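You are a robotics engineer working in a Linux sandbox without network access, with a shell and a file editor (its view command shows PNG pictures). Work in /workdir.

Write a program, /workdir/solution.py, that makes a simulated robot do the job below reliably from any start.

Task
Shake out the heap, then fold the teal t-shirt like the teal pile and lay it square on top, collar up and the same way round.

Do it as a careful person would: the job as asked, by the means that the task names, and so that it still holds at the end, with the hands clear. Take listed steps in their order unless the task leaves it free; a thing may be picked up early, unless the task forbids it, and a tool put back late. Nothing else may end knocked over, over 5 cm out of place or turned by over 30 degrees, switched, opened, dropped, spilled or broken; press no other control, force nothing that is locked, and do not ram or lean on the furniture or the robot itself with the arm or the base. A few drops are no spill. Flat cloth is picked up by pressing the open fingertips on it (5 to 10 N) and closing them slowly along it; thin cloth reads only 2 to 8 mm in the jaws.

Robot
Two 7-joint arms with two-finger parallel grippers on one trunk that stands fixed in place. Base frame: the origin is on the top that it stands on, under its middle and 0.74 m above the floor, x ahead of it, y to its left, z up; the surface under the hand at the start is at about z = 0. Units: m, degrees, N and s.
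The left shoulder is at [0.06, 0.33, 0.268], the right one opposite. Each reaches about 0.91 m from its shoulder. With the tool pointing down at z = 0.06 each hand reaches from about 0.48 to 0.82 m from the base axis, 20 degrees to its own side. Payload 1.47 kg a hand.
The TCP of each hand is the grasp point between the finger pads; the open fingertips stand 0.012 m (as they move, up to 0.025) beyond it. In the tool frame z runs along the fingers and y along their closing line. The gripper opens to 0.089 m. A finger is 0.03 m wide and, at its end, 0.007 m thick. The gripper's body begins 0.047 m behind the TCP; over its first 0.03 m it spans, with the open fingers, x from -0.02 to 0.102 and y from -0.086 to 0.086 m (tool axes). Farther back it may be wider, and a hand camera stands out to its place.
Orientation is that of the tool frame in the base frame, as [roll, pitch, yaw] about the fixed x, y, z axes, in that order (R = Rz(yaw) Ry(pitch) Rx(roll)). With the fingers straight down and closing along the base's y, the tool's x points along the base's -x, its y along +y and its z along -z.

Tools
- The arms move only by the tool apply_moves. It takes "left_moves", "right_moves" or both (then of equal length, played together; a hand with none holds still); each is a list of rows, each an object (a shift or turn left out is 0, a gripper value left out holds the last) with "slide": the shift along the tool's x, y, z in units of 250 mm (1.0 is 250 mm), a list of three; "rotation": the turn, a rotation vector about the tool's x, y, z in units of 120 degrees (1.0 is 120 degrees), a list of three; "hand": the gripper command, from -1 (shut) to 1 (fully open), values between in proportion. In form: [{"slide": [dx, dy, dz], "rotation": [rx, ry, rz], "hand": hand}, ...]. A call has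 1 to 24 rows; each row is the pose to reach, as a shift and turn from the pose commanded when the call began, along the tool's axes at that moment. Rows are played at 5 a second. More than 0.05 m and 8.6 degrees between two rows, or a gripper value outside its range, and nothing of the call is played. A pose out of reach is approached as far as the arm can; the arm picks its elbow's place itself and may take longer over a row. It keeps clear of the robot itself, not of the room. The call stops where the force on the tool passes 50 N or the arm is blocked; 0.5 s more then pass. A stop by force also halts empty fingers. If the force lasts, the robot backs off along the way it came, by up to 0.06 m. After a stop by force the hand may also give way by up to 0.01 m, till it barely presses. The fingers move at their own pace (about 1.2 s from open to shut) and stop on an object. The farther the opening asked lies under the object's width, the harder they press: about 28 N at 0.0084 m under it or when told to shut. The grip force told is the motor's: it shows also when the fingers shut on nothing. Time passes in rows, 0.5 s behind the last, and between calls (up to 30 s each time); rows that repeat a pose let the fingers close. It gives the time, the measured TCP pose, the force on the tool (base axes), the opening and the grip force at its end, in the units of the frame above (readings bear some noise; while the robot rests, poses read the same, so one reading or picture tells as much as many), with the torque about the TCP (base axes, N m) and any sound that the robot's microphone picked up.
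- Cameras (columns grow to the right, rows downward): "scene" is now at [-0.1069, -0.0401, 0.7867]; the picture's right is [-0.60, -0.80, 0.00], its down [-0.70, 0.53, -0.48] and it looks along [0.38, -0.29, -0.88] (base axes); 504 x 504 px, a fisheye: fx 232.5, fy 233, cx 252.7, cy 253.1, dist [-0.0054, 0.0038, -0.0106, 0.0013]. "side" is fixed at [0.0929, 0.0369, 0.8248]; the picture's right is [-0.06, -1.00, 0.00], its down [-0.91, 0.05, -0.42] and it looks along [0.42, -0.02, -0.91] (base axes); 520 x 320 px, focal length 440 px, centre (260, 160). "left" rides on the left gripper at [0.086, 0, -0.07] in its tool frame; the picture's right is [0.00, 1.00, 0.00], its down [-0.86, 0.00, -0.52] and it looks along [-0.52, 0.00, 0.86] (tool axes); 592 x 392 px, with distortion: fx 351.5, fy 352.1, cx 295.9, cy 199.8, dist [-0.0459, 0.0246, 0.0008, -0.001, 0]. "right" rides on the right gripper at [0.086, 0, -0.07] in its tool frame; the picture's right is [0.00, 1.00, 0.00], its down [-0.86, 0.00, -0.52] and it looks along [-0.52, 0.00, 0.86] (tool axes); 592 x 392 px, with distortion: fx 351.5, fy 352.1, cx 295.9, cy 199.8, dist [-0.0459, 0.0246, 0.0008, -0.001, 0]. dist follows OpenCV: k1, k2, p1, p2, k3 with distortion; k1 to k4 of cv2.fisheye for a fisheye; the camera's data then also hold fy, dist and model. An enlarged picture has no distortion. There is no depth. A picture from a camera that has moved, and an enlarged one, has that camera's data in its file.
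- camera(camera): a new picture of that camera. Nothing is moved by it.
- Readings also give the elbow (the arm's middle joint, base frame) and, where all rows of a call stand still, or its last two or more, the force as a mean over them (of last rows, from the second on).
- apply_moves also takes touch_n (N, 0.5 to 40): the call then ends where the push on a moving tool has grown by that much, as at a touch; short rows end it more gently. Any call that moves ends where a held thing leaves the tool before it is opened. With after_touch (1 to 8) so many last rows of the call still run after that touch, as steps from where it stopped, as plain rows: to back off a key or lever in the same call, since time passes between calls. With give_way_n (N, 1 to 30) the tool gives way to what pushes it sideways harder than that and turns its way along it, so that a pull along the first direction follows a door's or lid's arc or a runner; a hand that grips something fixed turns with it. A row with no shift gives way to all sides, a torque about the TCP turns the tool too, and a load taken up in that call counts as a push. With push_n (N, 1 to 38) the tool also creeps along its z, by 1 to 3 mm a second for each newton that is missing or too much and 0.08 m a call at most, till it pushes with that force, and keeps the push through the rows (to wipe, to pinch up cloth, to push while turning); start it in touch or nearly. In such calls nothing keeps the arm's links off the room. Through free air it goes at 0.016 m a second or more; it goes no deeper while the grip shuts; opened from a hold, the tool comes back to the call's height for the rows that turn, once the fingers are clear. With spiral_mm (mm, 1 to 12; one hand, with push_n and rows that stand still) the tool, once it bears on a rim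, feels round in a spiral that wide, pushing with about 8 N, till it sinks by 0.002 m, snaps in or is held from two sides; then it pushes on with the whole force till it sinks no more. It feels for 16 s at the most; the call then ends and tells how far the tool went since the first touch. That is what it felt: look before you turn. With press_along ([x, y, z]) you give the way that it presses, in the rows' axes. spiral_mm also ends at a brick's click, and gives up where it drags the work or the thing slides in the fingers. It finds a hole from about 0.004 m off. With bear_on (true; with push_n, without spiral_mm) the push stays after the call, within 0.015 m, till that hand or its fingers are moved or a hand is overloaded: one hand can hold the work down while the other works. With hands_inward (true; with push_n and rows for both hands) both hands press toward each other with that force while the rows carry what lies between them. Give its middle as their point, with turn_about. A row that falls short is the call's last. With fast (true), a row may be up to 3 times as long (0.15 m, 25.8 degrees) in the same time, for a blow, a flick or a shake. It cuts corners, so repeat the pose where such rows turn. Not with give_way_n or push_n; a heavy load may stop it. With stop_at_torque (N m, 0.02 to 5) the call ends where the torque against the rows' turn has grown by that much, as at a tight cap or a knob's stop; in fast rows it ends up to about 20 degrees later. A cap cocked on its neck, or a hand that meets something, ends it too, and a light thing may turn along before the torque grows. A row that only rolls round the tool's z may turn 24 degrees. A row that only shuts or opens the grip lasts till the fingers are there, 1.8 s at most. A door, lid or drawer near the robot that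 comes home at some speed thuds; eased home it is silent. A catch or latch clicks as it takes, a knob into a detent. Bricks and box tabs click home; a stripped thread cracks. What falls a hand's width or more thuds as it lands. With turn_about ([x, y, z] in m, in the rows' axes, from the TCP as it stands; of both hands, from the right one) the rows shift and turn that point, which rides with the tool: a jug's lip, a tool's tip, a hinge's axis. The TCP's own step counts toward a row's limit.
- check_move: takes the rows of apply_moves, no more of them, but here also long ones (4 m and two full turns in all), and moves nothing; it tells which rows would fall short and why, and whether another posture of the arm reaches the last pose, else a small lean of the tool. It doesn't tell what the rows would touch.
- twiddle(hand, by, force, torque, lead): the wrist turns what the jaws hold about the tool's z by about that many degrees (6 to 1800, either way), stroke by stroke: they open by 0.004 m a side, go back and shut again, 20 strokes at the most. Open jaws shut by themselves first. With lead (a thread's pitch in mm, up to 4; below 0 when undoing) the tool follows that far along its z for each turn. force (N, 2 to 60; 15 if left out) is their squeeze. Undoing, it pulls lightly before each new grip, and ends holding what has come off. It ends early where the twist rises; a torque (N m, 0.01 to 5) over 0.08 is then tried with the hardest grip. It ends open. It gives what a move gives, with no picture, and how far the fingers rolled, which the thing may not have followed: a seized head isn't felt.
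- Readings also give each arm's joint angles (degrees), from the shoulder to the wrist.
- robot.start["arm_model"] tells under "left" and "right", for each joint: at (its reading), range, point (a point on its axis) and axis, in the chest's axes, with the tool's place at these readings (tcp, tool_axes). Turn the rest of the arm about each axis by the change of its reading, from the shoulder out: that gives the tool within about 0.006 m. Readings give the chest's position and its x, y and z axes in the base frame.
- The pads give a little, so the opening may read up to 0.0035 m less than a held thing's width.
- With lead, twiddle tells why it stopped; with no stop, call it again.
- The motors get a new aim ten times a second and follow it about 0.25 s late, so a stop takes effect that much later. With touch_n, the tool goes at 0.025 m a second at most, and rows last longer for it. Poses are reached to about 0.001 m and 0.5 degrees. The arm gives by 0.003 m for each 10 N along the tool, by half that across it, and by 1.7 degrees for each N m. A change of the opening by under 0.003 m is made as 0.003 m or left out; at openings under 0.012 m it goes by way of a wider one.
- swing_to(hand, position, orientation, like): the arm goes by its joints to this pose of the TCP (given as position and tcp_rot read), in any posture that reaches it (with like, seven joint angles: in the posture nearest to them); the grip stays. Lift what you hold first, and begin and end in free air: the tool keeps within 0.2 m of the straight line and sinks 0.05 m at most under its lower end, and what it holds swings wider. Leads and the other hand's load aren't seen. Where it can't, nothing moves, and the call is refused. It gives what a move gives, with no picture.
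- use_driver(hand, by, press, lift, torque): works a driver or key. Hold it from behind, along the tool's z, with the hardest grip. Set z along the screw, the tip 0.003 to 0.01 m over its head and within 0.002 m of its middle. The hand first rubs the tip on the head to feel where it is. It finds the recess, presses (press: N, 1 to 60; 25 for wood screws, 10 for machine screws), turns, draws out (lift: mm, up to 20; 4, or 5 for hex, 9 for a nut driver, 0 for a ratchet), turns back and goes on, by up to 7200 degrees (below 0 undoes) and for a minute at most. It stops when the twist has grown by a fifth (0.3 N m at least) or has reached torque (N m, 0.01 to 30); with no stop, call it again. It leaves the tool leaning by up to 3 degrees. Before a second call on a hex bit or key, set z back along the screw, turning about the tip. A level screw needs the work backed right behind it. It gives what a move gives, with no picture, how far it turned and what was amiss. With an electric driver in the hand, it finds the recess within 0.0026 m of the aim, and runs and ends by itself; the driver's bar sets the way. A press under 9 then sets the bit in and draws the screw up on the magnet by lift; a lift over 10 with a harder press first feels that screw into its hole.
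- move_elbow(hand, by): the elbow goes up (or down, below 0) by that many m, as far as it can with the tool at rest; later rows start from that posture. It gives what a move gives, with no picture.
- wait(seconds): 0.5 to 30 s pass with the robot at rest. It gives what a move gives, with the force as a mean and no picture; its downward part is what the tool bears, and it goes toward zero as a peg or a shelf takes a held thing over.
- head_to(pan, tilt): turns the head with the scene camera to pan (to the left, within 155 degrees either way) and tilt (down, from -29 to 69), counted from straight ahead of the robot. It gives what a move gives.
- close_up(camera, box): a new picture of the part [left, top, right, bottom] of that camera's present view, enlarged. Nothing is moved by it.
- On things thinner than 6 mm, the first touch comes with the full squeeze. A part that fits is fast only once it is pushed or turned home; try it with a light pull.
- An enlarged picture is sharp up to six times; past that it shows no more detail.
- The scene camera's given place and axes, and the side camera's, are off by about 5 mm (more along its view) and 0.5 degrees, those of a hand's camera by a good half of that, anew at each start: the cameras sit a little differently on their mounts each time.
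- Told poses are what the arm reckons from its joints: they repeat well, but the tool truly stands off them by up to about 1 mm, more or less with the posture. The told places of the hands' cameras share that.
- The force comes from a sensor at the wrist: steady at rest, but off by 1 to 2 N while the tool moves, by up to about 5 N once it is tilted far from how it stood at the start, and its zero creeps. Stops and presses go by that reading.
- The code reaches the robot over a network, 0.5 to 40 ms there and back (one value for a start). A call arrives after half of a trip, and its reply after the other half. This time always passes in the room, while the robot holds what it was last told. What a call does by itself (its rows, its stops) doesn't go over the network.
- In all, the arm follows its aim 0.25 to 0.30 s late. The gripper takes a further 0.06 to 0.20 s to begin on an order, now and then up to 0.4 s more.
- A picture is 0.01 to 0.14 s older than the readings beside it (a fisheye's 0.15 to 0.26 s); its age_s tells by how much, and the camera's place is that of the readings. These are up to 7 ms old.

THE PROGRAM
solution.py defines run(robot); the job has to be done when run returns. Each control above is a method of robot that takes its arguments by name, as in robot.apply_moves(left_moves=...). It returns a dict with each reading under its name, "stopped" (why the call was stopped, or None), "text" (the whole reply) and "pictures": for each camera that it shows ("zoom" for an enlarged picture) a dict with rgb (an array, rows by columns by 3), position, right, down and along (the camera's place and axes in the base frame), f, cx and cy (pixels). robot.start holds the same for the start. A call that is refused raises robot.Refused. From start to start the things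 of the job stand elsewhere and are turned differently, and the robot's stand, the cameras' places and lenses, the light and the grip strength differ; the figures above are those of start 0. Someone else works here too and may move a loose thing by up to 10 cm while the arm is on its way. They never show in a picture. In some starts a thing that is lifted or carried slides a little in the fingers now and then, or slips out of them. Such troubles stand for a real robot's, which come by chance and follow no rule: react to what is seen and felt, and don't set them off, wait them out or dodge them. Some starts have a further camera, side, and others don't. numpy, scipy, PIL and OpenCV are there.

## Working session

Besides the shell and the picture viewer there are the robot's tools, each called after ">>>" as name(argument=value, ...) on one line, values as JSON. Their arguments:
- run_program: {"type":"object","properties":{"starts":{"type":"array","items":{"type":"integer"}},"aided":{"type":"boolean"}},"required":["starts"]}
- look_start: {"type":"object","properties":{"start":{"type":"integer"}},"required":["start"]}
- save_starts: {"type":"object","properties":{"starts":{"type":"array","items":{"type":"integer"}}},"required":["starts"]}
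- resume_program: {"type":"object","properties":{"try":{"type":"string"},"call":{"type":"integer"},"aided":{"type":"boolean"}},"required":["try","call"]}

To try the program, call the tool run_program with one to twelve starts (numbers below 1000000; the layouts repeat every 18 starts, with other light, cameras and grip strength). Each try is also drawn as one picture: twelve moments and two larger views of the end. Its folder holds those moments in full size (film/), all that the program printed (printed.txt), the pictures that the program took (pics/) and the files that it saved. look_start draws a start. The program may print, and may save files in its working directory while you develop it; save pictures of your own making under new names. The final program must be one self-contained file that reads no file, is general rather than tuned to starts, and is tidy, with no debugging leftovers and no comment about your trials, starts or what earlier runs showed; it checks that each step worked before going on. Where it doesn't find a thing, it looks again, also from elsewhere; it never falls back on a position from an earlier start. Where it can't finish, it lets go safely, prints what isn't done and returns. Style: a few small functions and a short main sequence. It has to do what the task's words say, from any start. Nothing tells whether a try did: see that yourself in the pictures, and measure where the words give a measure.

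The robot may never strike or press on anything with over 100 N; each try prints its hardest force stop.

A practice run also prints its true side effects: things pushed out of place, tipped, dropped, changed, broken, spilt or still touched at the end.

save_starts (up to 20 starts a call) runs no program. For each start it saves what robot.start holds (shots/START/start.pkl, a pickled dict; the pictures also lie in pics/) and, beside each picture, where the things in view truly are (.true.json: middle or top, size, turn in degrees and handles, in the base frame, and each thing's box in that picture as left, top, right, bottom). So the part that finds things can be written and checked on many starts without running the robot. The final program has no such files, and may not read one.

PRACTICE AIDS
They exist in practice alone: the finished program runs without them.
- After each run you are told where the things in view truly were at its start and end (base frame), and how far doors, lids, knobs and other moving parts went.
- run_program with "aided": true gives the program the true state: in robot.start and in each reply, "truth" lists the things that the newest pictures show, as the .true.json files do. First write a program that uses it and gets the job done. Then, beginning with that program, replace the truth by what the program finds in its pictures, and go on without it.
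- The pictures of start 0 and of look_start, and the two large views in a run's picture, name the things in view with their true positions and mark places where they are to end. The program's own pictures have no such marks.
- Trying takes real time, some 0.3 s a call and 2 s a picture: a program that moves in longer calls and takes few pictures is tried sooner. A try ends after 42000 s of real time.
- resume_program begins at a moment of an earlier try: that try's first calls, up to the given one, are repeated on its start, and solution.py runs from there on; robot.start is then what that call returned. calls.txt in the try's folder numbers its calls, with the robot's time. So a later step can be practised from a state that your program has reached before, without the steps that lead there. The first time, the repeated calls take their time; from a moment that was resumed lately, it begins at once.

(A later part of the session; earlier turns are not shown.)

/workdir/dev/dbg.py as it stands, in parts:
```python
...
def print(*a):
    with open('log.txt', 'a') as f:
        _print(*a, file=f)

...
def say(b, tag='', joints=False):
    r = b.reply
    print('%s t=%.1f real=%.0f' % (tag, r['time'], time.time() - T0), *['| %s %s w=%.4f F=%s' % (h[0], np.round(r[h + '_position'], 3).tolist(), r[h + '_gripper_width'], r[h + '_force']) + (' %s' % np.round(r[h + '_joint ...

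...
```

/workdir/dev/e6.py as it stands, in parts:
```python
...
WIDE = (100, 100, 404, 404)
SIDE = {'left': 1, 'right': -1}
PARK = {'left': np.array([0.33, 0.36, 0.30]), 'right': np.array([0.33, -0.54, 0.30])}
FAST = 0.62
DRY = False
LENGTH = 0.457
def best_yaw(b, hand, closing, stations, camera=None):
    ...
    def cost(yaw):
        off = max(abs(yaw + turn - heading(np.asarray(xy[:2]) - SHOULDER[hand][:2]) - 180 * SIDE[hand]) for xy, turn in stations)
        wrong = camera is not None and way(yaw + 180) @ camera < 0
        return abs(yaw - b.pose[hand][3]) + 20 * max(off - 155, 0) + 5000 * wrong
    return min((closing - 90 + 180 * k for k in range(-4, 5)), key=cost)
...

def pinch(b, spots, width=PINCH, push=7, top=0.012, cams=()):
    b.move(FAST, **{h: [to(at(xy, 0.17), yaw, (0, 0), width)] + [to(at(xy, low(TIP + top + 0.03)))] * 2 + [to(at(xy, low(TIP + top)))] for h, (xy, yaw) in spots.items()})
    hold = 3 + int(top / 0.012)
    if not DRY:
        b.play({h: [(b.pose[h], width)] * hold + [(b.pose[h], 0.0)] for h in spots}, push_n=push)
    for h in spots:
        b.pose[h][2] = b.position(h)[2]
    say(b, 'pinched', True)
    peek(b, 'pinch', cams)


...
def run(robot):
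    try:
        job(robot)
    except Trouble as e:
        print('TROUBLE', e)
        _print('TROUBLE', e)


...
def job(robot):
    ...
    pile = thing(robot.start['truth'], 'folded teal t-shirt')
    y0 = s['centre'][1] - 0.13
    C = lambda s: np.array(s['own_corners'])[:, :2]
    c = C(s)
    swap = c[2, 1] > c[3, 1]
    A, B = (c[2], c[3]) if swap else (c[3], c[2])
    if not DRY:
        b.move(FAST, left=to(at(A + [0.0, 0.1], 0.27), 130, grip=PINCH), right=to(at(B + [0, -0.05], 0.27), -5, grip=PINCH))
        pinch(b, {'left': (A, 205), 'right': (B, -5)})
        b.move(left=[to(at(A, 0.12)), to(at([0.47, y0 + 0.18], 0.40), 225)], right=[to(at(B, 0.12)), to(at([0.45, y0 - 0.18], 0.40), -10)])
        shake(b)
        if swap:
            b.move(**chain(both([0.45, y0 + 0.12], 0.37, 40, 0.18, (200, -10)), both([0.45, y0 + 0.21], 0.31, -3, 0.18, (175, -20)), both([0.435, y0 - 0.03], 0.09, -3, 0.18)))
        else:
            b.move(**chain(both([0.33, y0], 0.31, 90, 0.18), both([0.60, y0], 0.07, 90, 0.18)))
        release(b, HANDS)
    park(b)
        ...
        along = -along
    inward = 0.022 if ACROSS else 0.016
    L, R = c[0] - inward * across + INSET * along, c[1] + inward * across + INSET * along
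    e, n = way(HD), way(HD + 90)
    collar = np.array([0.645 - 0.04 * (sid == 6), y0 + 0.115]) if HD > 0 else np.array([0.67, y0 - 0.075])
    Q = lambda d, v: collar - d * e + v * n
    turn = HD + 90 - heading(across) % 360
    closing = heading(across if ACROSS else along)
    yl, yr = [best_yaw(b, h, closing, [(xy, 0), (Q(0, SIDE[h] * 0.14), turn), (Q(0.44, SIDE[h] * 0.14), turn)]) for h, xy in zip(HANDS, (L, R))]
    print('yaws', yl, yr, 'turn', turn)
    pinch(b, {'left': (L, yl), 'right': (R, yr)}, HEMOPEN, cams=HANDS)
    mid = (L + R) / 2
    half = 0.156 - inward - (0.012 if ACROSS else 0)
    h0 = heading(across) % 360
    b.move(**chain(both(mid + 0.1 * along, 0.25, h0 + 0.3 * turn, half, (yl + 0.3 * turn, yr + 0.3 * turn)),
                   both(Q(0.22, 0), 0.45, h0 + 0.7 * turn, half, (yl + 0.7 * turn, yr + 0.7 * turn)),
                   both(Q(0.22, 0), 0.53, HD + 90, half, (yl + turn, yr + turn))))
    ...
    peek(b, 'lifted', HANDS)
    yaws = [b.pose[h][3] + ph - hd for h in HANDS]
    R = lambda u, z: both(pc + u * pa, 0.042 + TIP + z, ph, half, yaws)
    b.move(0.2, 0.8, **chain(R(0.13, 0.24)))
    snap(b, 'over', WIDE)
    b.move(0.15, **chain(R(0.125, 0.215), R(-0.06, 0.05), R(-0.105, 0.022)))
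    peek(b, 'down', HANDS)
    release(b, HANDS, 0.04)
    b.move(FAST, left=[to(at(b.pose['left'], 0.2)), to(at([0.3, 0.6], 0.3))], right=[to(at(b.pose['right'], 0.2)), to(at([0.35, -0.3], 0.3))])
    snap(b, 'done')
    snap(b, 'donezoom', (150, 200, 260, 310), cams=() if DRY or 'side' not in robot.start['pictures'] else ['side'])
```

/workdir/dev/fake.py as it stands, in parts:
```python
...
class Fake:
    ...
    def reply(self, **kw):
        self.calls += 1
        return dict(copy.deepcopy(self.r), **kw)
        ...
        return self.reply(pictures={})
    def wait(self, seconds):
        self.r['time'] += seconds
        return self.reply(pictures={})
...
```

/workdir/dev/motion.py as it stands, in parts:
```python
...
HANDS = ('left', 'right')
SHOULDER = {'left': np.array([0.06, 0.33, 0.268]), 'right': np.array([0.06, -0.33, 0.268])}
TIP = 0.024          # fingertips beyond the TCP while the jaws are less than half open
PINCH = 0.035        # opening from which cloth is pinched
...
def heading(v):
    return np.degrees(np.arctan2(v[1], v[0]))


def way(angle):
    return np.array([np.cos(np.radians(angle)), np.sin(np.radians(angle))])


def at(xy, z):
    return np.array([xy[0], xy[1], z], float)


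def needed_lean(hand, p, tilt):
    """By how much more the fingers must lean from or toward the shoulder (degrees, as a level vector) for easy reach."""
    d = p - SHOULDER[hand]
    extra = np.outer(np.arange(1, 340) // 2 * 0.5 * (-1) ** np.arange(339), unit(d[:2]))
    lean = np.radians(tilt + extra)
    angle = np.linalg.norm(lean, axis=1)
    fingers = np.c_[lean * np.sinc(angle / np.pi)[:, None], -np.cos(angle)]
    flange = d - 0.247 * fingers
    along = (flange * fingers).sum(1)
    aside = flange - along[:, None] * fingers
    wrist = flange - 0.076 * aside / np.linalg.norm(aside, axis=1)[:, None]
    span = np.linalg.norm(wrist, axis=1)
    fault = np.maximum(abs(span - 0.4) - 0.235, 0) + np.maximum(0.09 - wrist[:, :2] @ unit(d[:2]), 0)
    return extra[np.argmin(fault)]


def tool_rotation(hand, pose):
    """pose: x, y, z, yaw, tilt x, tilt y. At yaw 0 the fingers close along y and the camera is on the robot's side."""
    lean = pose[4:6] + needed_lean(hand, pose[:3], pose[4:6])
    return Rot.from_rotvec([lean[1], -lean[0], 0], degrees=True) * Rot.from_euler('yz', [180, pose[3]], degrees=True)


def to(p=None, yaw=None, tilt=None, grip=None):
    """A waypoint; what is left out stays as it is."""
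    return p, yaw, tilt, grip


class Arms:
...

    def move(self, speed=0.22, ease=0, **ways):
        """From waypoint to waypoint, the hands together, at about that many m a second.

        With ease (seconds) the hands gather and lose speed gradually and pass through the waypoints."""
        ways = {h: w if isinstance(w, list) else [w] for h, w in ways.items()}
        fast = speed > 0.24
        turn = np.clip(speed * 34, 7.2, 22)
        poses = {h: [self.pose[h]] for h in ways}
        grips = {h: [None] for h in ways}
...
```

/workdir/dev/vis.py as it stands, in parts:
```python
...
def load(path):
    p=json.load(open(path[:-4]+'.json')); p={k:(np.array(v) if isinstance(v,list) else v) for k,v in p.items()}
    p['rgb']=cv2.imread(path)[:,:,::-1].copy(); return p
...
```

>>> run_program(starts=[0,8,7,6,1,17], aided=true)

```text
start 0: the program ran to its end; ended at 59 s after 37 calls; force stops 0; side effects: none; picture: runs/010_start0/film.png
truly, at the start (base frame, m): teal t-shirt middle [0.441, -0.067, 0.032], its own corners (two of the hem, then the upper outer ends) [[0.445, -0.146, 0.001], [0.436, -0.074, 0.001], [0.539, -0.018, 0.001], [0.364, -0.122, 0.001]], the middle of its top edge [0.463, 0.017, 0.005], 21% lying open; folded teal t-shirt middle [0.304, 0.184, 0.031], turned -110.0 degrees; folded teal t-shirt middle [0.303, 0.191, 0.01], turned -113.0 degrees; laundry tray middle [0.619, 0.245, 0.03], turned -90.0 degrees; storm peg middle [0.42, 0.37, 0.008], turned -100.0 degrees; storm peg middle [0.36, 0.37, 0.008], turned -82.0 degrees; peg tin middle [0.25, 0.37, 0.02], turned -90.0 degrees
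truly, at the end (base frame, m): teal t-shirt middle [0.44, -0.067, 0.031], its own corners (two of the hem, then the upper outer ends) [[0.445, -0.146, 0.001], [0.436, -0.074, 0.001], [0.539, -0.018, 0.001], [0.364, -0.122, 0.001]], the middle of its top edge [0.463, 0.017, 0.005], 21% lying open; peg tin middle [0.25, 0.37, 0.02], turned -90.0 degrees; storm peg middle [0.36, 0.37, 0.008], turned -82.0 degrees; storm peg middle [0.42, 0.37, 0.008], turned -100.0 degrees; folded orange shorts middle [0.329, -0.624, 0.024], turned -89.0 degrees; folded orange shorts middle [0.31, -0.627, 0.008], turned -91.0 degrees

start 8: the program ran to its end; ended at 52 s after 29 calls; force stops 0; side effects: none; picture: runs/010_start8/film.png
truly, at the start (base frame, m): teal t-shirt middle [0.441, -0.067, 0.032], its own corners (two of the hem, then the upper outer ends) [[0.445, -0.146, 0.001], [0.436, -0.074, 0.001], [0.539, -0.018, 0.001], [0.364, -0.122, 0.001]], the middle of its top edge [0.463, 0.017, 0.005], 21% lying open; folded teal t-shirt middle [0.302, 0.167, 0.031], turned -69.0 degrees; folded teal t-shirt middle [0.3, 0.171, 0.01], turned -71.0 degrees; laundry tray middle [0.603, 0.247, 0.03], turned -93.0 degrees; folded orange shorts middle [0.329, -0.624, 0.024], turned -89.0 degrees; storm peg middle [0.36, 0.37, 0.008], turned -82.0 degrees; storm peg middle [0.42, 0.37, 0.008], turned -100.0 degrees; folded orange shorts middle [0.309, -0.627, 0.008], turned -91.0 degrees
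truly, at the end (base frame, m): teal t-shirt middle [0.441, -0.067, 0.032], its own corners (two of the hem, then the upper outer ends) [[0.445, -0.146, 0.001], [0.436, -0.074, 0.001], [0.539, -0.018, 0.001], [0.364, -0.122, 0.001]], the middle of its top edge [0.463, 0.017, 0.005], 21% lying open; folded teal t-shirt middle [0.302, 0.167, 0.031], turned -69.0 degrees; folded teal t-shirt middle [0.3, 0.171, 0.01], turned -71.0 degrees; laundry tray middle [0.603, 0.247, 0.03], turned -93.0 degrees; orange shorts middle [0.613, -0.6, 0.038], its own corners (two of the hem, then the upper outer ends) [[0.568, -0.589, 0.005], [0.577, -0.719, 0.005], [0.681, -0.718, 0.01], [0.707, -0.57, 0.006]], the middle of its top edge [0.634, -0.675, 0.005], 18% lying open; folded orange shorts middle [0.329, -0.624, 0.024], turned -89.0 degrees; folded orange shorts middle [0.309, -0.627, 0.008], turned -91.0 degrees
TROUBLE left hand out of reach, approached as far as the arm can: row 3 (row 3: the arm would meet the other arm; short by 0.017 m and 10.0 degrees)

start 7: the program ran to its end; ended at 60 s after 36 calls; force stops 0; side effects: none; picture: runs/010_start7/film.png
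truly, at the start (base frame, m): teal t-shirt middle [0.441, 0.033, 0.032], its own corners (two of the hem, then the upper outer ends) [[0.445, -0.046, 0.001], [0.436, 0.026, 0.001], [0.539, 0.082, 0.001], [0.364, -0.022, 0.001]], the middle of its top edge [0.463, 0.117, 0.005], 21% lying open; folded teal t-shirt middle [0.284, 0.28, 0.031], turned -94.0 degrees; folded teal t-shirt middle [0.283, 0.279, 0.01], turned -97.0 degrees; storm peg middle [0.36, 0.47, 0.008], turned -82.0 degrees; peg tin middle [0.25, 0.47, 0.02], turned -90.0 degrees
truly, at the end (base frame, m): teal t-shirt middle [0.44, 0.033, 0.031], its own corners (two of the hem, then the upper outer ends) [[0.445, -0.046, 0.001], [0.436, 0.026, 0.001], [0.539, 0.082, 0.001], [0.364, -0.022, 0.001]], the middle of its top edge [0.463, 0.117, 0.005], 21% lying open; folded teal t-shirt middle [0.284, 0.28, 0.031], turned -94.0 degrees; folded teal t-shirt middle [0.283, 0.279, 0.01], turned -97.0 degrees; peg tin middle [0.25, 0.47, 0.02], turned -90.0 degrees; storm peg middle [0.36, 0.47, 0.008], turned -82.0 degrees; storm peg middle [0.42, 0.47, 0.008], turned -100.0 degrees; laundry tray middle [0.6, 0.337, 0.03], turned -88.0 degrees
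TROUBLE left hand out of reach, approached as far as the arm can: row 1 (row 1: the arm would meet the robot's body; short by 0.026 m and 1.0 degrees)

start 6: the program ran to its end; ended at 48 s after 29 calls; force stops 0; side effects: none; picture: runs/010_start6/film.png
truly, at the start (base frame, m): teal t-shirt middle [0.391, -0.017, 0.032], its own corners (two of the hem, then the upper outer ends) [[0.395, -0.096, 0.001], [0.386, -0.024, 0.001], [0.489, 0.032, 0.001], [0.314, -0.072, 0.001]], the middle of its top edge [0.413, 0.067, 0.005], 21% lying open; folded teal t-shirt middle [0.293, 0.237, 0.031], turned -76.0 degrees; folded teal t-shirt middle [0.292, 0.246, 0.01], turned -78.0 degrees; laundry tray middle [0.57, 0.31, 0.03], turned -90.0 degrees; storm peg middle [0.37, 0.42, 0.008], turned -100.0 degrees; storm peg middle [0.31, 0.42, 0.008], turned -82.0 degrees
truly, at the end (base frame, m): teal t-shirt middle [0.391, -0.017, 0.032], its own corners (two of the hem, then the upper outer ends) [[0.395, -0.096, 0.001], [0.386, -0.024, 0.001], [0.489, 0.032, 0.001], [0.314, -0.072, 0.001]], the middle of its top edge [0.413, 0.067, 0.005], 21% lying open; folded teal t-shirt middle [0.293, 0.237, 0.031], turned -76.0 degrees; folded teal t-shirt middle [0.292, 0.246, 0.01], turned -78.0 degrees; orange shorts middle [0.563, -0.55, 0.038], its own corners (two of the hem, then the upper outer ends) [[0.518, -0.539, 0.005], [0.527, -0.669, 0.005], [0.631, -0.668, 0.01], [0.657, -0.52, 0.006]], the middle of its top edge [0.584, -0.625, 0.005], 18% lying open; laundry tray middle [0.57, 0.31, 0.03], turned -90.0 degrees; folded orange shorts middle [0.279, -0.574, 0.024], turned -89.0 degrees; folded orange shorts middle [0.259,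 -0.577, 0.008], turned -91.0 degrees
TROUBLE left hand out of reach, approached as far as the arm can: row 3 (row 3: the arm would meet the other arm; short by 0.011 m and 7.0 degrees)

start 1: the program ran to its end; ended at 59 s after 38 calls; force stops 0; side effects: none; picture: runs/010_start1/film.png
truly, at the start (base frame, m): teal t-shirt middle [0.441, 0.033, 0.032], its own corners (two of the hem, then the upper outer ends) [[0.445, -0.046, 0.001], [0.436, 0.026, 0.001], [0.539, 0.082, 0.001], [0.364, -0.022, 0.001]], the middle of its top edge [0.463, 0.117, 0.005], 21% lying open; folded teal t-shirt middle [0.319, 0.274, 0.031], turned -91.0 degrees; folded teal t-shirt middle [0.318, 0.276, 0.01], turned -93.0 degrees; storm peg middle [0.36, 0.47, 0.008], turned -82.0 degrees; storm peg middle [0.42, 0.47, 0.008], turned -100.0 degrees; peg tin middle [0.25, 0.47, 0.02], turned -90.0 degrees; laundry tray middle [0.597, 0.339, 0.03], turned -88.0 degrees
truly, at the end (base frame, m): teal t-shirt middle [0.44, 0.033, 0.031], its own corners (two of the hem, then the upper outer ends) [[0.445, -0.046, 0.001], [0.436, 0.026, 0.001], [0.539, 0.082, 0.001], [0.364, -0.022, 0.001]], the middle of its top edge [0.463, 0.117, 0.005], 21% lying open; peg tin middle [0.25, 0.47, 0.02], turned -90.0 degrees; storm peg middle [0.36, 0.47, 0.008], turned -82.0 degrees; storm peg middle [0.42, 0.47, 0.008], turned -100.0 degrees; folded orange shorts middle [0.329, -0.524, 0.024], turned -89.0 degrees; folded orange shorts middle [0.31, -0.527, 0.008], turned -91.0 degrees; folded teal t-shirt middle [0.319, 0.274, 0.031], turned -91.0 degrees; orange shorts middle [0.614, -0.499, 0.038], its own corners (two of the hem, then the upper outer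 ends) [[0.568, -0.489, 0.005], [0.577, -0.619, 0.005], [0.682, -0.617, 0.01], [0.707, -0.469, 0.006]], the middle of its top edge [0.634, -0.575, 0.005], 18% lying open; folded teal t-shirt middle [0.318, 0.276, 0.01], turned -93.0 degrees

start 17: the program ran to its end; ended at 64 s after 39 calls; force stops 0; side effects: none; picture: runs/010_start17/film.png
truly, at the start (base frame, m): teal t-shirt middle [0.459, -0.073, 0.032], its own corners (two of the hem, then the upper outer ends) [[0.455, 0.006, 0.001], [0.464, -0.066, 0.001], [0.361, -0.123, 0.001], [0.536, -0.018, 0.001]], the middle of its top edge [0.437, -0.157, 0.005], 20% lying open; folded teal t-shirt middle [0.3, 0.167, 0.031], turned -104.0 degrees; folded teal t-shirt middle [0.298, 0.169, 0.01], turned -106.0 degrees; storm peg middle [0.36, 0.37, 0.008], turned -82.0 degrees; storm peg middle [0.42, 0.37, 0.008], turned -100.0 degrees; laundry tray middle [0.599, 0.244, 0.03], turned -91.0 degrees; peg tin middle [0.25, 0.37, 0.02], turned -90.0 degrees; folded orange shorts middle [0.329, -0.624, 0.024], turned -89.0 degrees
truly, at the end (base frame, m): teal t-shirt middle [0.459, -0.073, 0.032], its own corners (two of the hem, then the upper outer ends) [[0.455, 0.006, 0.001], [0.464, -0.066, 0.001], [0.361, -0.123, 0.001], [0.536, -0.018, 0.001]], the middle of its top edge [0.437, -0.157, 0.005], 20% lying open; peg tin middle [0.25, 0.37, 0.02], turned -90.0 degrees; storm peg middle [0.36, 0.37, 0.008], turned -82.0 degrees; storm peg middle [0.42, 0.37, 0.008], turned -100.0 degrees; folded orange shorts middle [0.329, -0.624, 0.024], turned -89.0 degrees; folded orange shorts middle [0.309, -0.627, 0.008], turned -91.0 degrees
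```

```bash
cd /workdir; for s in 0 8 7 6 1 17; do echo == $s; grep -v centre runs/010_start$s/log.txt | sed 's/w=[0-9.]* F=\[[^]]*\]//g; s/real=[0-9]*//' | grep -e pinched -e release -e TROUBLE -e over | tail -3| cut -c1-200; done
```

```text
== 0
pinched t=46.5  | l [0.394, -0.106, 0.108]  [-77, -39, 120, 106, 40, 59, 147] | r [0.457, -0.215, 0.105]  [12, 0, 4, 139, 0, 40, 77]
s19_over t=52.1  | l [0.446, 0.199, 0.305]  | r [0.406, 0.081, 0.306] 
release t=55.1  | l [0.227, 0.28, 0.105]  [-12, -55, 34, 174, 28, 68, 64] | r [0.184, 0.16, 0.105]  [109, 19, -35, 119, 14, 46, 176]
== 8
pinched t=34.4  | l [0.627, -0.139, 0.107]  [33, 60, 15, 49, -15, 65, -105] | r [0.286, -0.336, 0.106]  [137, 56, -131, 170, 45, 63, -65]
release t=39.2  | l [0.632, -0.143, 0.106]  [36, 61, 12, 47, -20, 65, -102] | r [0.29, -0.342, 0.106]  [122, 34, -136, 160, 38, 69, -74]
TROUBLE left hand out of reach, approached as far as the arm can: row 3 (row 3: the arm would meet the other arm; short by 0.017 m and 10.0 degrees)
== 7
s19_over t=54.1  | l [0.417, 0.334, 0.307]  | r [0.407, 0.209, 0.307] 
release t=57.7  | l [0.183, 0.352, 0.106]  [-11, -50, 2, 175, 1, 74, 75] | r [0.175, 0.222, 0.104]  [128, 45, -62, 101, 44, 63, 145]
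TROUBLE left hand out of reach, approached as far as the arm can: row 1 (row 1: the arm would meet the robot's body; short by 0.026 m and 1.0 degrees)
== 6
pinched t=35.4  | l [0.59, -0.088, 0.104]  [34, 49, 8, 65, -7, 66, -108] | r [0.246, -0.287, 0.106]  [143, 71, -125, 170, 50, 81, -58]
release t=39.0  | l [0.592, -0.094, 0.105]  [38, 58, 6, 48, -12, 80, -105] | r [0.25, -0.292, 0.105]  [127, 55, -131, 167, 50, 82, -74]
TROUBLE left hand out of reach, approached as far as the arm can: row 3 (row 3: the arm would meet the other arm; short by 0.011 m and 7.0 degrees)
== 1
pinched t=46.8  | l [0.392, -0.005, 0.105]  [2, 14, 45, 126, -15, 45, 176] | r [0.454, -0.116, 0.105]  [52, 7, -24, 131, 4, 43, 85]
s19_over t=52.6  | l [0.449, 0.335, 0.308]  | r [0.448, 0.209, 0.306] 
release t=55.6  | l [0.214, 0.339, 0.105]  [-10, -50, 8, 175, 6, 68, 81] | r [0.214, 0.213, 0.105]  [88, 26, -15, 104, 8, 50, 160]
== 17
pinched t=49.5  | l [0.392, -0.111, 0.105]  [48, 24, 6, 107, -3, 50, 176] | r [0.455, -0.221, 0.105]  [25, 0, -10, 140, 0, 40, 76]
s19_over t=55.2  | l [0.441, 0.197, 0.305]  | r [0.411, 0.075, 0.306] 
release t=58.3  | l [0.213, 0.253, 0.105]  [31, -48, -5, 175, -5, 63, 106] | r [0.184, 0.132, 0.105]  [92, 12, -18, 125, 5, 44, 175]
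```

```bash
cd /workdir && python3 - <<'E'
import pickle,numpy as np
s=pickle.load(open('shots/0/start.pkl','rb'))
m=s['arm_model']['left']
print(m.keys() if isinstance(m,dict) else type(m))
for k,v in m.items():
    if isinstance(v,list) and isinstance(v[0],dict):
        for j in v: print(j)
    else: print(k,v)
print([k for k in s])
E
grep -v centre runs/010_start8/log.txt | sed 's/w=[0-9.]* F=\[[^]]*\]//g; s/real=[0-9]*//' | grep -e pinched -e release | cut -c1-200
```

```text
dict_keys(['at', 'range', 'point', 'axis', 'slides', 'tcp', 'tool_axes'])
at [27.15, -6.11, 2.04, 114.8, 0.23, 71.29, -150.85]
range [[-175.0, 175.0], [-116.0, 118.0], [-175.0, 175.0], [-3.0, 181.0], [-175.0, 175.0], [-95.0, 178.0], [-175.0, 175.0]]
point [[0.06, 0.33, 0.0], [0.06, 0.33, 0.0], [0.0323, 0.3442, 0.2914], [0.0778, 0.3188, 0.297], [0.3829, 0.1486, 0.2606], [0.3829, 0.1486, 0.2606], [0.4493, 0.1116, 0.1636]]
axis [[0.0, 0.0, -1.0], [0.4563, 0.8898, 0.0], [0.0947, -0.0485, -0.9943], [0.4875, 0.8731, 0.0038], [-0.8276, 0.4607, 0.3206], [0.4864, 0.8737, 0.0], [-0.0001, 0.0001, 1.0]]
slides [False, False, False, False, False, False, False]
tcp [0.4493, 0.1116, 0.0138]
tool_axes [[-1.0, -0.0008, -0.0001], [-0.0008, 1.0, -0.0001], [0.0001, -0.0001, -1.0]]
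['stopped', 'text', 'time', 'left_position', 'left_tcp_rot', 'left_force', 'left_ft_torque', 'left_gripper_width', 'left_gripper_force', 'left_joint angles', 'left_elbow', 'right_position', 'right_tcp_rot', 'right_force', 'right_ft_torque', 'right_gripper_width', 'right_gripper_force', 'right_joint angles', 'right_elbow', 'chest position', 'chest axes', 'head pan, tilt', 'pictures', 'arm_model']
pinched t=6.8  | l [0.301, 0.03, 0.104]  [27, -5, 24, 145, 3, 40, -45] | r [0.568, 0.012, 0.105]  [69, 45, -48, 87, 36, 64, -73]
release t=19.8  | l [0.206, -0.195, 0.104]  [45, 26, 33, 108, -18, 51, -63] | r [0.328, -0.407, 0.105]  [116, 40, -128, 162, 40, 52, -76]
pinched t=24.7  | l [0.561, -0.019, 0.102]  [33, 35, 3, 90, -2, 56, -114] | r [0.218, -0.218, 0.104]  [152, 93, -115, 168, 62, 101, -48]
release t=28.3  | l [0.535, 0.023, 0.104]  [16, 19, 15, 122, 14, 22, -132] | r [0.193, -0.175, 0.104]  [176, 103, -105, 163, 60, 100, -22]
pinched t=34.4  | l [0.627, -0.139, 0.107]  [33, 60, 15, 49, -15, 65, -105] | r [0.286, -0.336, 0.106]  [137, 56, -131, 170, 45, 63, -65]
release t=39.2  | l [0.632, -0.143, 0.106]  [36, 61, 12, 47, -20, 65, -102] | r [0.29, -0.342, 0.106]  [122, 34, -136, 160, 38, 69, -74]
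```

```bash
cd /workdir && python3 - <<'E'
s=open('dev/motion.py').read()
s=s.replace("np.maximum(0.09 - wrist","np.maximum(0.12 - wrist")
s=s.replace("SHOULDER = {","SIDE = {'left': 1, 'right': -1}\nSHOULDER = {")
old="    def move(self,"
new='''    def swing(self, hand, p, yaw):
        """Go by the joints to the plain posture, elbow up, with the hand at p and turned as near to yaw as the wrist allows."""
        side, reach = SIDE[hand], heading(p - SHOULDER[hand])
        wrist = np.clip(yaw - reach - 180 * side, -165, 165)
        pose = np.r_[p, wrist + reach + 180 * side, 0, 0]
        self.reply = self.robot.swing_to(hand=hand, position=p.tolist(), like=[-side * reach, -25, 0, 140, 0, 65, float(side * wrist)],
                                         orientation=tool_rotation(hand, pose).as_euler('xyz', degrees=True).tolist())
        self.pose[hand] = pose

    def move(self,'''
s=s.replace(old,new)
open('dev/motion.py','w').write(s)
s=open('dev/e6.py').read()
s=s.replace("SIDE = {'left': 1, 'right': -1}\n","")
s=s.replace("""def pinch(b, spots, width=PINCH, push=7, top=0.012, cams=()):
""","""def pinch(b, spots, width=PINCH, push=7, top=0.012, cams=(), swing=True):
    for h, (xy, yaw) in spots.items():
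        if swing:
            b.swing(h, STAGE[h], yaw)
            say(b, 'swung', True)
""")
s=s.replace("FAST = 0.62","STAGE = {'left': np.array([0.36, 0.17, 0.27]), 'right': np.array([0.40, -0.40, 0.27])}\nFAST = 0.62")
s=s.replace("pinch(b, {'left': (A, 205), 'right': (B, -5)})","pinch(b, {'left': (A, 205), 'right': (B, -5)}, swing=False)")
s=s.replace("left=[to(at(b.pose['left'], 0.2)), to(at([0.3, 0.6], 0.3))], right=[to(at(b.pose['right'], 0.2))","left=[to(at(b.pose['left'][:2] + 0.06 * pa, 0.2)), to(at([0.33, 0.6], 0.3))], right=[to(at(b.pose['right'][:2] + 0.06 * pa, 0.2))")
s=s.replace("return abs(yaw - b.pose[hand][3]) + 20 * max(off - 155, 0)","return 0.3 * abs(yaw - b.pose[hand][3]) + off + 20 * max(off - 155, 0)")
open('dev/e6.py','w').write(s)
s=open('dev/fake.py').read()
s=s.replace("    def wait(","""    def swing_to(self, hand, position, orientation, like=None):
        self.r[hand + '_position'] = list(position); self.r[hand + '_tcp_rot'] = list(orientation); self.r['time'] += 2
        return self.reply(pictures={})
    def wait(""")
open('dev/fake.py','w').write(s)
E
cat dev/motion.py dev/dbg.py dev/e6.py | sed 's/^DRY = False/DRY = True/' > solution.py
cd tmp/fake && rm -f * && python3 - <<'E'
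import sys; sys.path[:0]=['/workdir','/workdir/dev']
import solution, fake, time
for s in (0,8,7,6,5,17):
    t=time.time(); r=fake.Fake(s); solution.run(r); print(s,r.calls,r.r['time'],time.time()-t)
E
grep -i -e yaws -e trouble log.txt
```

```text
0 44 65.3 0.4058725833892822
8 44 66.1 0.4540371894836426
7 44 66.3 0.4189467430114746
6 44 66.29999999999998 0.4150118827819824
5 44 65.89999999999999 0.40011072158813477
17 44 65.3 0.3851304054260254
yaws 176.30861401354872 -183.69138598645128 turn -56.30861401354872
yaws 86.30861401354872 -93.69138598645128 turn -56.30861401354872
yaws 86.30861401354872 -93.69138598645128 turn -56.30861401354872
yaws 86.30861401354872 -93.69138598645128 turn -56.30861401354872
yaws 86.30861401354872 -93.69138598645128 turn -56.30861401354872
yaws 6.581944655178006 -173.418055344822 turn 23.418055344821994
```

>>> run_program(starts=[0,8,7,11], aided=true)

```text
start 0: the program ran to its end; ended at 82 s after 44 calls; force stops 0; side effects: none; picture: runs/011_start0/film.png
truly, at the start (base frame, m): teal t-shirt middle [0.441, -0.067, 0.032], its own corners (two of the hem, then the upper outer ends) [[0.445, -0.146, 0.001], [0.436, -0.074, 0.001], [0.539, -0.018, 0.001], [0.364, -0.122, 0.001]], the middle of its top edge [0.463, 0.017, 0.005], 21% lying open; folded teal t-shirt middle [0.304, 0.184, 0.031], turned -110.0 degrees; folded teal t-shirt middle [0.303, 0.191, 0.01], turned -113.0 degrees; laundry tray middle [0.619, 0.245, 0.03], turned -90.0 degrees; storm peg middle [0.42, 0.37, 0.008], turned -100.0 degrees; storm peg middle [0.36, 0.37, 0.008], turned -82.0 degrees; peg tin middle [0.25, 0.37, 0.02], turned -90.0 degrees
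truly, at the end (base frame, m): teal t-shirt middle [0.44, -0.067, 0.031], its own corners (two of the hem, then the upper outer ends) [[0.445, -0.146, 0.001], [0.436, -0.074, 0.001], [0.539, -0.018, 0.001], [0.364, -0.122, 0.001]], the middle of its top edge [0.463, 0.017, 0.005], 21% lying open; storm peg middle [0.36, 0.37, 0.008], turned -82.0 degrees; peg tin middle [0.25, 0.37, 0.02], turned -90.0 degrees; storm peg middle [0.42, 0.37, 0.008], turned -100.0 degrees; folded orange shorts middle [0.329, -0.624, 0.024], turned -89.0 degrees; folded orange shorts middle [0.31, -0.627, 0.008], turned -91.0 degrees

start 8: the program ran to its end; ended at 26 s after 12 calls; force stops 0; side effects: none; picture: runs/011_start8/film.png
truly, at the start (base frame, m): teal t-shirt middle [0.441, -0.067, 0.032], its own corners (two of the hem, then the upper outer ends) [[0.445, -0.146, 0.001], [0.436, -0.074, 0.001], [0.539, -0.018, 0.001], [0.364, -0.122, 0.001]], the middle of its top edge [0.463, 0.017, 0.005], 21% lying open; folded teal t-shirt middle [0.302, 0.167, 0.031], turned -69.0 degrees; folded teal t-shirt middle [0.3, 0.171, 0.01], turned -71.0 degrees; laundry tray middle [0.603, 0.247, 0.03], turned -93.0 degrees; folded orange shorts middle [0.329, -0.624, 0.024], turned -89.0 degrees; storm peg middle [0.36, 0.37, 0.008], turned -82.0 degrees; storm peg middle [0.42, 0.37, 0.008], turned -100.0 degrees; folded orange shorts middle [0.309, -0.627, 0.008], turned -91.0 degrees
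truly, at the end (base frame, m): teal t-shirt middle [0.441, -0.067, 0.032], its own corners (two of the hem, then the upper outer ends) [[0.445, -0.146, 0.001], [0.436, -0.074, 0.001], [0.539, -0.018, 0.001], [0.364, -0.122, 0.001]], the middle of its top edge [0.463, 0.017, 0.005], 21% lying open; folded orange shorts middle [0.329, -0.624, 0.024], turned -89.0 degrees; folded orange shorts middle [0.309, -0.627, 0.008], turned -91.0 degrees; orange shorts middle [0.613, -0.6, 0.038], its own corners (two of the hem, then the upper outer ends) [[0.568, -0.589, 0.005], [0.577, -0.719, 0.005], [0.681, -0.718, 0.01], [0.707, -0.57, 0.006]], the middle of its top edge [0.634, -0.675, 0.005], 18% lying open; laundry tray middle [0.62, -0.62, 0.03], turned -90.0 degrees; folded teal t-shirt middle [0.302, 0.167, 0.031], turned -69.0 degrees; folded teal t-shirt middle [0.3, 0.171, 0.01], turned -71.0 degrees
TROUBLE left hand out of reach, approached as far as the arm can: row 2 (row 2: the arm would meet the other arm; short by 0.016 m and 0.0 degrees)

start 7: the program ran to its end; ended at 77 s after 44 calls; force stops 0; side effects: none; picture: runs/011_start7/film.png
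truly, at the start (base frame, m): teal t-shirt middle [0.441, 0.033, 0.032], its own corners (two of the hem, then the upper outer ends) [[0.445, -0.046, 0.001], [0.436, 0.026, 0.001], [0.539, 0.082, 0.001], [0.364, -0.022, 0.001]], the middle of its top edge [0.463, 0.117, 0.005], 21% lying open; folded teal t-shirt middle [0.284, 0.28, 0.031], turned -94.0 degrees; folded teal t-shirt middle [0.283, 0.279, 0.01], turned -97.0 degrees; storm peg middle [0.36, 0.47, 0.008], turned -82.0 degrees; peg tin middle [0.25, 0.47, 0.02], turned -90.0 degrees
truly, at the end (base frame, m): teal t-shirt middle [0.44, 0.033, 0.031], its own corners (two of the hem, then the upper outer ends) [[0.445, -0.046, 0.001], [0.436, 0.026, 0.001], [0.539, 0.082, 0.001], [0.364, -0.022, 0.001]], the middle of its top edge [0.463, 0.117, 0.005], 21% lying open; storm peg middle [0.36, 0.47, 0.008], turned -82.0 degrees; peg tin middle [0.25, 0.47, 0.02], turned -90.0 degrees; storm peg middle [0.42, 0.47, 0.008], turned -100.0 degrees; folded orange shorts middle [0.329, -0.524, 0.024], turned -89.0 degrees; folded orange shorts middle [0.309, -0.527, 0.008], turned -91.0 degrees; folded teal t-shirt middle [0.284, 0.28, 0.031], turned -94.0 degrees; orange shorts middle [0.613, -0.5, 0.038], its own corners (two of the hem, then the upper outer ends) [[0.568, -0.489, 0.005], [0.577, -0.619, 0.005], [0.681, -0.618, 0.01], [0.707, -0.47, 0.006]], the middle of its top edge [0.634, -0.575, 0.005], 18% lying open; folded teal t-shirt middle [0.283, 0.279, 0.01], turned -97.0 degrees

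start 11: the program ran to its end; ended at 76 s after 44 calls; force stops 0; side effects: none; picture: runs/011_start11/film.png
truly, at the start (base frame, m): teal t-shirt middle [0.459, -0.073, 0.032], its own corners (two of the hem, then the upper outer ends) [[0.455, 0.006, 0.001], [0.464, -0.066, 0.001], [0.361, -0.123, 0.001], [0.536, -0.018, 0.001]], the middle of its top edge [0.437, -0.157, 0.005], 20% lying open; folded teal t-shirt middle [0.324, 0.196, 0.031], turned -103.0 degrees; folded teal t-shirt middle [0.323, 0.197, 0.01], turned -106.0 degrees; laundry tray middle [0.607, 0.254, 0.03], turned -89.0 degrees; storm peg middle [0.42, 0.37, 0.008], turned -100.0 degrees; storm peg middle [0.36, 0.37, 0.008], turned -82.0 degrees; peg tin middle [0.25, 0.37, 0.02], turned -90.0 degrees
truly, at the end (base frame, m): teal t-shirt middle [0.459, -0.073, 0.032], its own corners (two of the hem, then the upper outer ends) [[0.455, 0.006, 0.001], [0.464, -0.066, 0.001], [0.361, -0.123, 0.001], [0.536, -0.018, 0.001]], the middle of its top edge [0.437, -0.157, 0.005], 20% lying open; storm peg middle [0.36, 0.37, 0.008], turned -82.0 degrees; peg tin middle [0.25, 0.37, 0.02], turned -90.0 degrees; storm peg middle [0.42, 0.37, 0.008], turned -100.0 degrees; folded orange shorts middle [0.329, -0.624, 0.024], turned -89.0 degrees; folded orange shorts middle [0.309, -0.627, 0.008], turned -91.0 degrees
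```

```bash
cd /workdir; for s in 0 8 ; do echo == $s; grep -v centre runs/011_start$s/log.txt | sed 's/w=[0-9.]* F=\[[^]]*\]//g; s/real=[0-9]*//' | grep -e pinched -e release -e TROUBLE -e swung -e laid -e tucked | cut -c1-200; done
```

```text
== 0
s01_laid1 t=3.5  | l [0.331, 0.36, 0.301]  | r [0.331, -0.539, 0.3] 
swung t=8.9  | l [0.36, 0.17, 0.27]  [26, -27, 2, 136, 1, 71, 23] | r [0.331, -0.539, 0.3]  [51, -67, -51, 126, -48, 104, -169]
swung t=12.8  | l [0.36, 0.17, 0.27]  [26, -27, 2, 136, 1, 71, 23] | r [0.4, -0.399, 0.27]  [-11, -25, -1, 134, 0, 71, -8]
pinched t=14.9  | l [0.296, 0.033, 0.105]  [32, -6, 20, 146, 3, 40, 46] | r [0.573, 0.015, 0.105]  [18, 38, 21, 87, -15, 58, 47]
release t=29.3  | l [0.195, -0.181, 0.103]  [50, 22, 28, 113, -14, 48, 25] | r [0.333, -0.423, 0.106]  [-19, -25, 0, 163, 0, 42, 42]
s05_laid2 t=32.2  | l [0.328, 0.359, 0.301]  | r [0.329, -0.541, 0.3] 
swung t=35.3  | l [0.36, 0.17, 0.27]  [26, -27, 2, 135, 1, 72, 58] | r [0.329, -0.541, 0.3]  [-25, -27, -11, 131, -5, 76, 27]
swung t=37.4  | l [0.36, 0.17, 0.27]  [26, -27, 2, 135, 1, 72, 58] | r [0.4, -0.4, 0.269]  [-10, -25, -1, 134, 0, 71, -41]
pinched t=39.1  | l [0.561, -0.021, 0.106]  [30, 34, 6, 90, -4, 56, 67] | r [0.219, -0.218, 0.105]  [11, -52, 30, 174, 25, 61, -14]
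release t=42.7  | l [0.536, 0.023, 0.105]  [28, 26, 5, 103, -3, 50, 65] | r [0.195, -0.174, 0.104]  [19, -52, 37, 173, 32, 61, -5]
s10_tucked t=46.6  | l [0.33, 0.359, 0.298]  | r [0.329, -0.54, 0.3] 
swung t=48.6  | l [0.36, 0.17, 0.27]  [26, -27, 2, 135, 1, 71, 58] | r [0.329, -0.54, 0.3]  [-8, -30, -24, 130, -12, 78, -56]
swung t=49.8  | l [0.36, 0.17, 0.27]  [26, -27, 2, 136, 1, 71, 58] | r [0.4, -0.4, 0.269]  [-11, -25, -1, 134, 0, 71, -41]
pinched t=52.1  | l [0.628, -0.14, 0.106]  [36, 60, 7, 47, -6, 66, 72] | r [0.288, -0.336, 0.106]  [-5, -42, 5, 173, 4, 49, -34]
release t=55.2  | l [0.632, -0.144, 0.104]  [37, 62, 6, 45, -6, 65, 72] | r [0.29, -0.342, 0.105]  [-6, -41, 4, 173, 3, 48, -35]
s15_tucked t=59.7  | l [0.332, 0.359, 0.303]  | r [0.33, -0.538, 0.3] 
swung t=63.4  | l [0.36, 0.17, 0.27]  [22, -27, 5, 135, 2, 71, 146] | r [0.33, -0.538, 0.301]  [-17, -29, -16, 131, -8, 77, -60]
swung t=67.1  | l [0.36, 0.17, 0.27]  [22, -27, 5, 135, 2, 71, 146] | r [0.4, -0.4, 0.27]  [-12, -25, 0, 134, 0, 71, 48]
pinched t=69.0  | l [0.391, -0.106, 0.105]  [46, 23, 8, 108, -4, 49, 176] | r [0.454, -0.215, 0.105]  [-3, 0, 19, 139, 0, 41, 76]
release t=77.6  | l [0.226, 0.28, 0.106]  [24, -49, -9, 175, -7, 63, 92] | r [0.186, 0.162, 0.106]  [109, 19, -35, 118, 15, 47, 175]
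== 8
s01_laid1 t=3.5  | l [0.33, 0.36, 0.3]  | r [0.331, -0.54, 0.3] 
swung t=6.3  | l [0.36, 0.169, 0.27]  [29, -27, -1, 136, 0, 71, -65] | r [0.331, -0.54, 0.3]  [52, -68, -51, 125, -48, 105, -169]
swung t=9.3  | l [0.36, 0.17, 0.27]  [29, -27, -1, 135, 0, 71, -65] | r [0.4, -0.4, 0.27]  [-10, -25, -1, 134, -1, 71, -98]
pinched t=11.3  | l [0.301, 0.03, 0.105]  [36, -5, 15, 145, 2, 40, -44] | r [0.567, 0.013, 0.106]  [18, 36, 21, 89, -15, 57, -43]
release t=24.1  | l [0.203, -0.194, 0.107]  [52, 24, 25, 109, -13, 50, -67] | r [0.327, -0.405, 0.104]  [-14, -27, -2, 165, -1, 42, -45]
TROUBLE left hand out of reach, approached as far as the arm can: row 2 (row 2: the arm would meet the other arm; short by 0.016 m and 0.0 degrees)
```

```bash
cd /workdir && python3 - <<'E'
s=open('dev/e6.py').read()
s=s.replace("(Q(0.44, SIDE[h] * 0.14), turn)]) for h, xy","(Q(0.44, SIDE[h] * 0.14), turn)], way(HD - turn) if ACROSS and h == 'left' else None) for h, xy")
open('dev/e6.py','w').write(s)
E
cat dev/motion.py dev/dbg.py dev/e6.py | sed 's/^DRY = False/DRY = True/' > solution.py
cd tmp/fake && rm -f * && python3 - <<'E'
import sys; sys.path[:0]=['/workdir','/workdir/dev']
import solution, fake, time
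for s in (1,):
    t=time.time(); r=fake.Fake(s); solution.run(r); print(s,r.calls,r.r['time'],time.time()-t)
E
grep -i -e yaws -e trouble log.txt; cd /workdir; cat dev/motion.py dev/dbg.py dev/e6.py > solution.py
```

```text
1 44 66.3 0.41584324836730957
yaws 266.3086140135487 -93.69138598645128 turn -56.30861401354872
```

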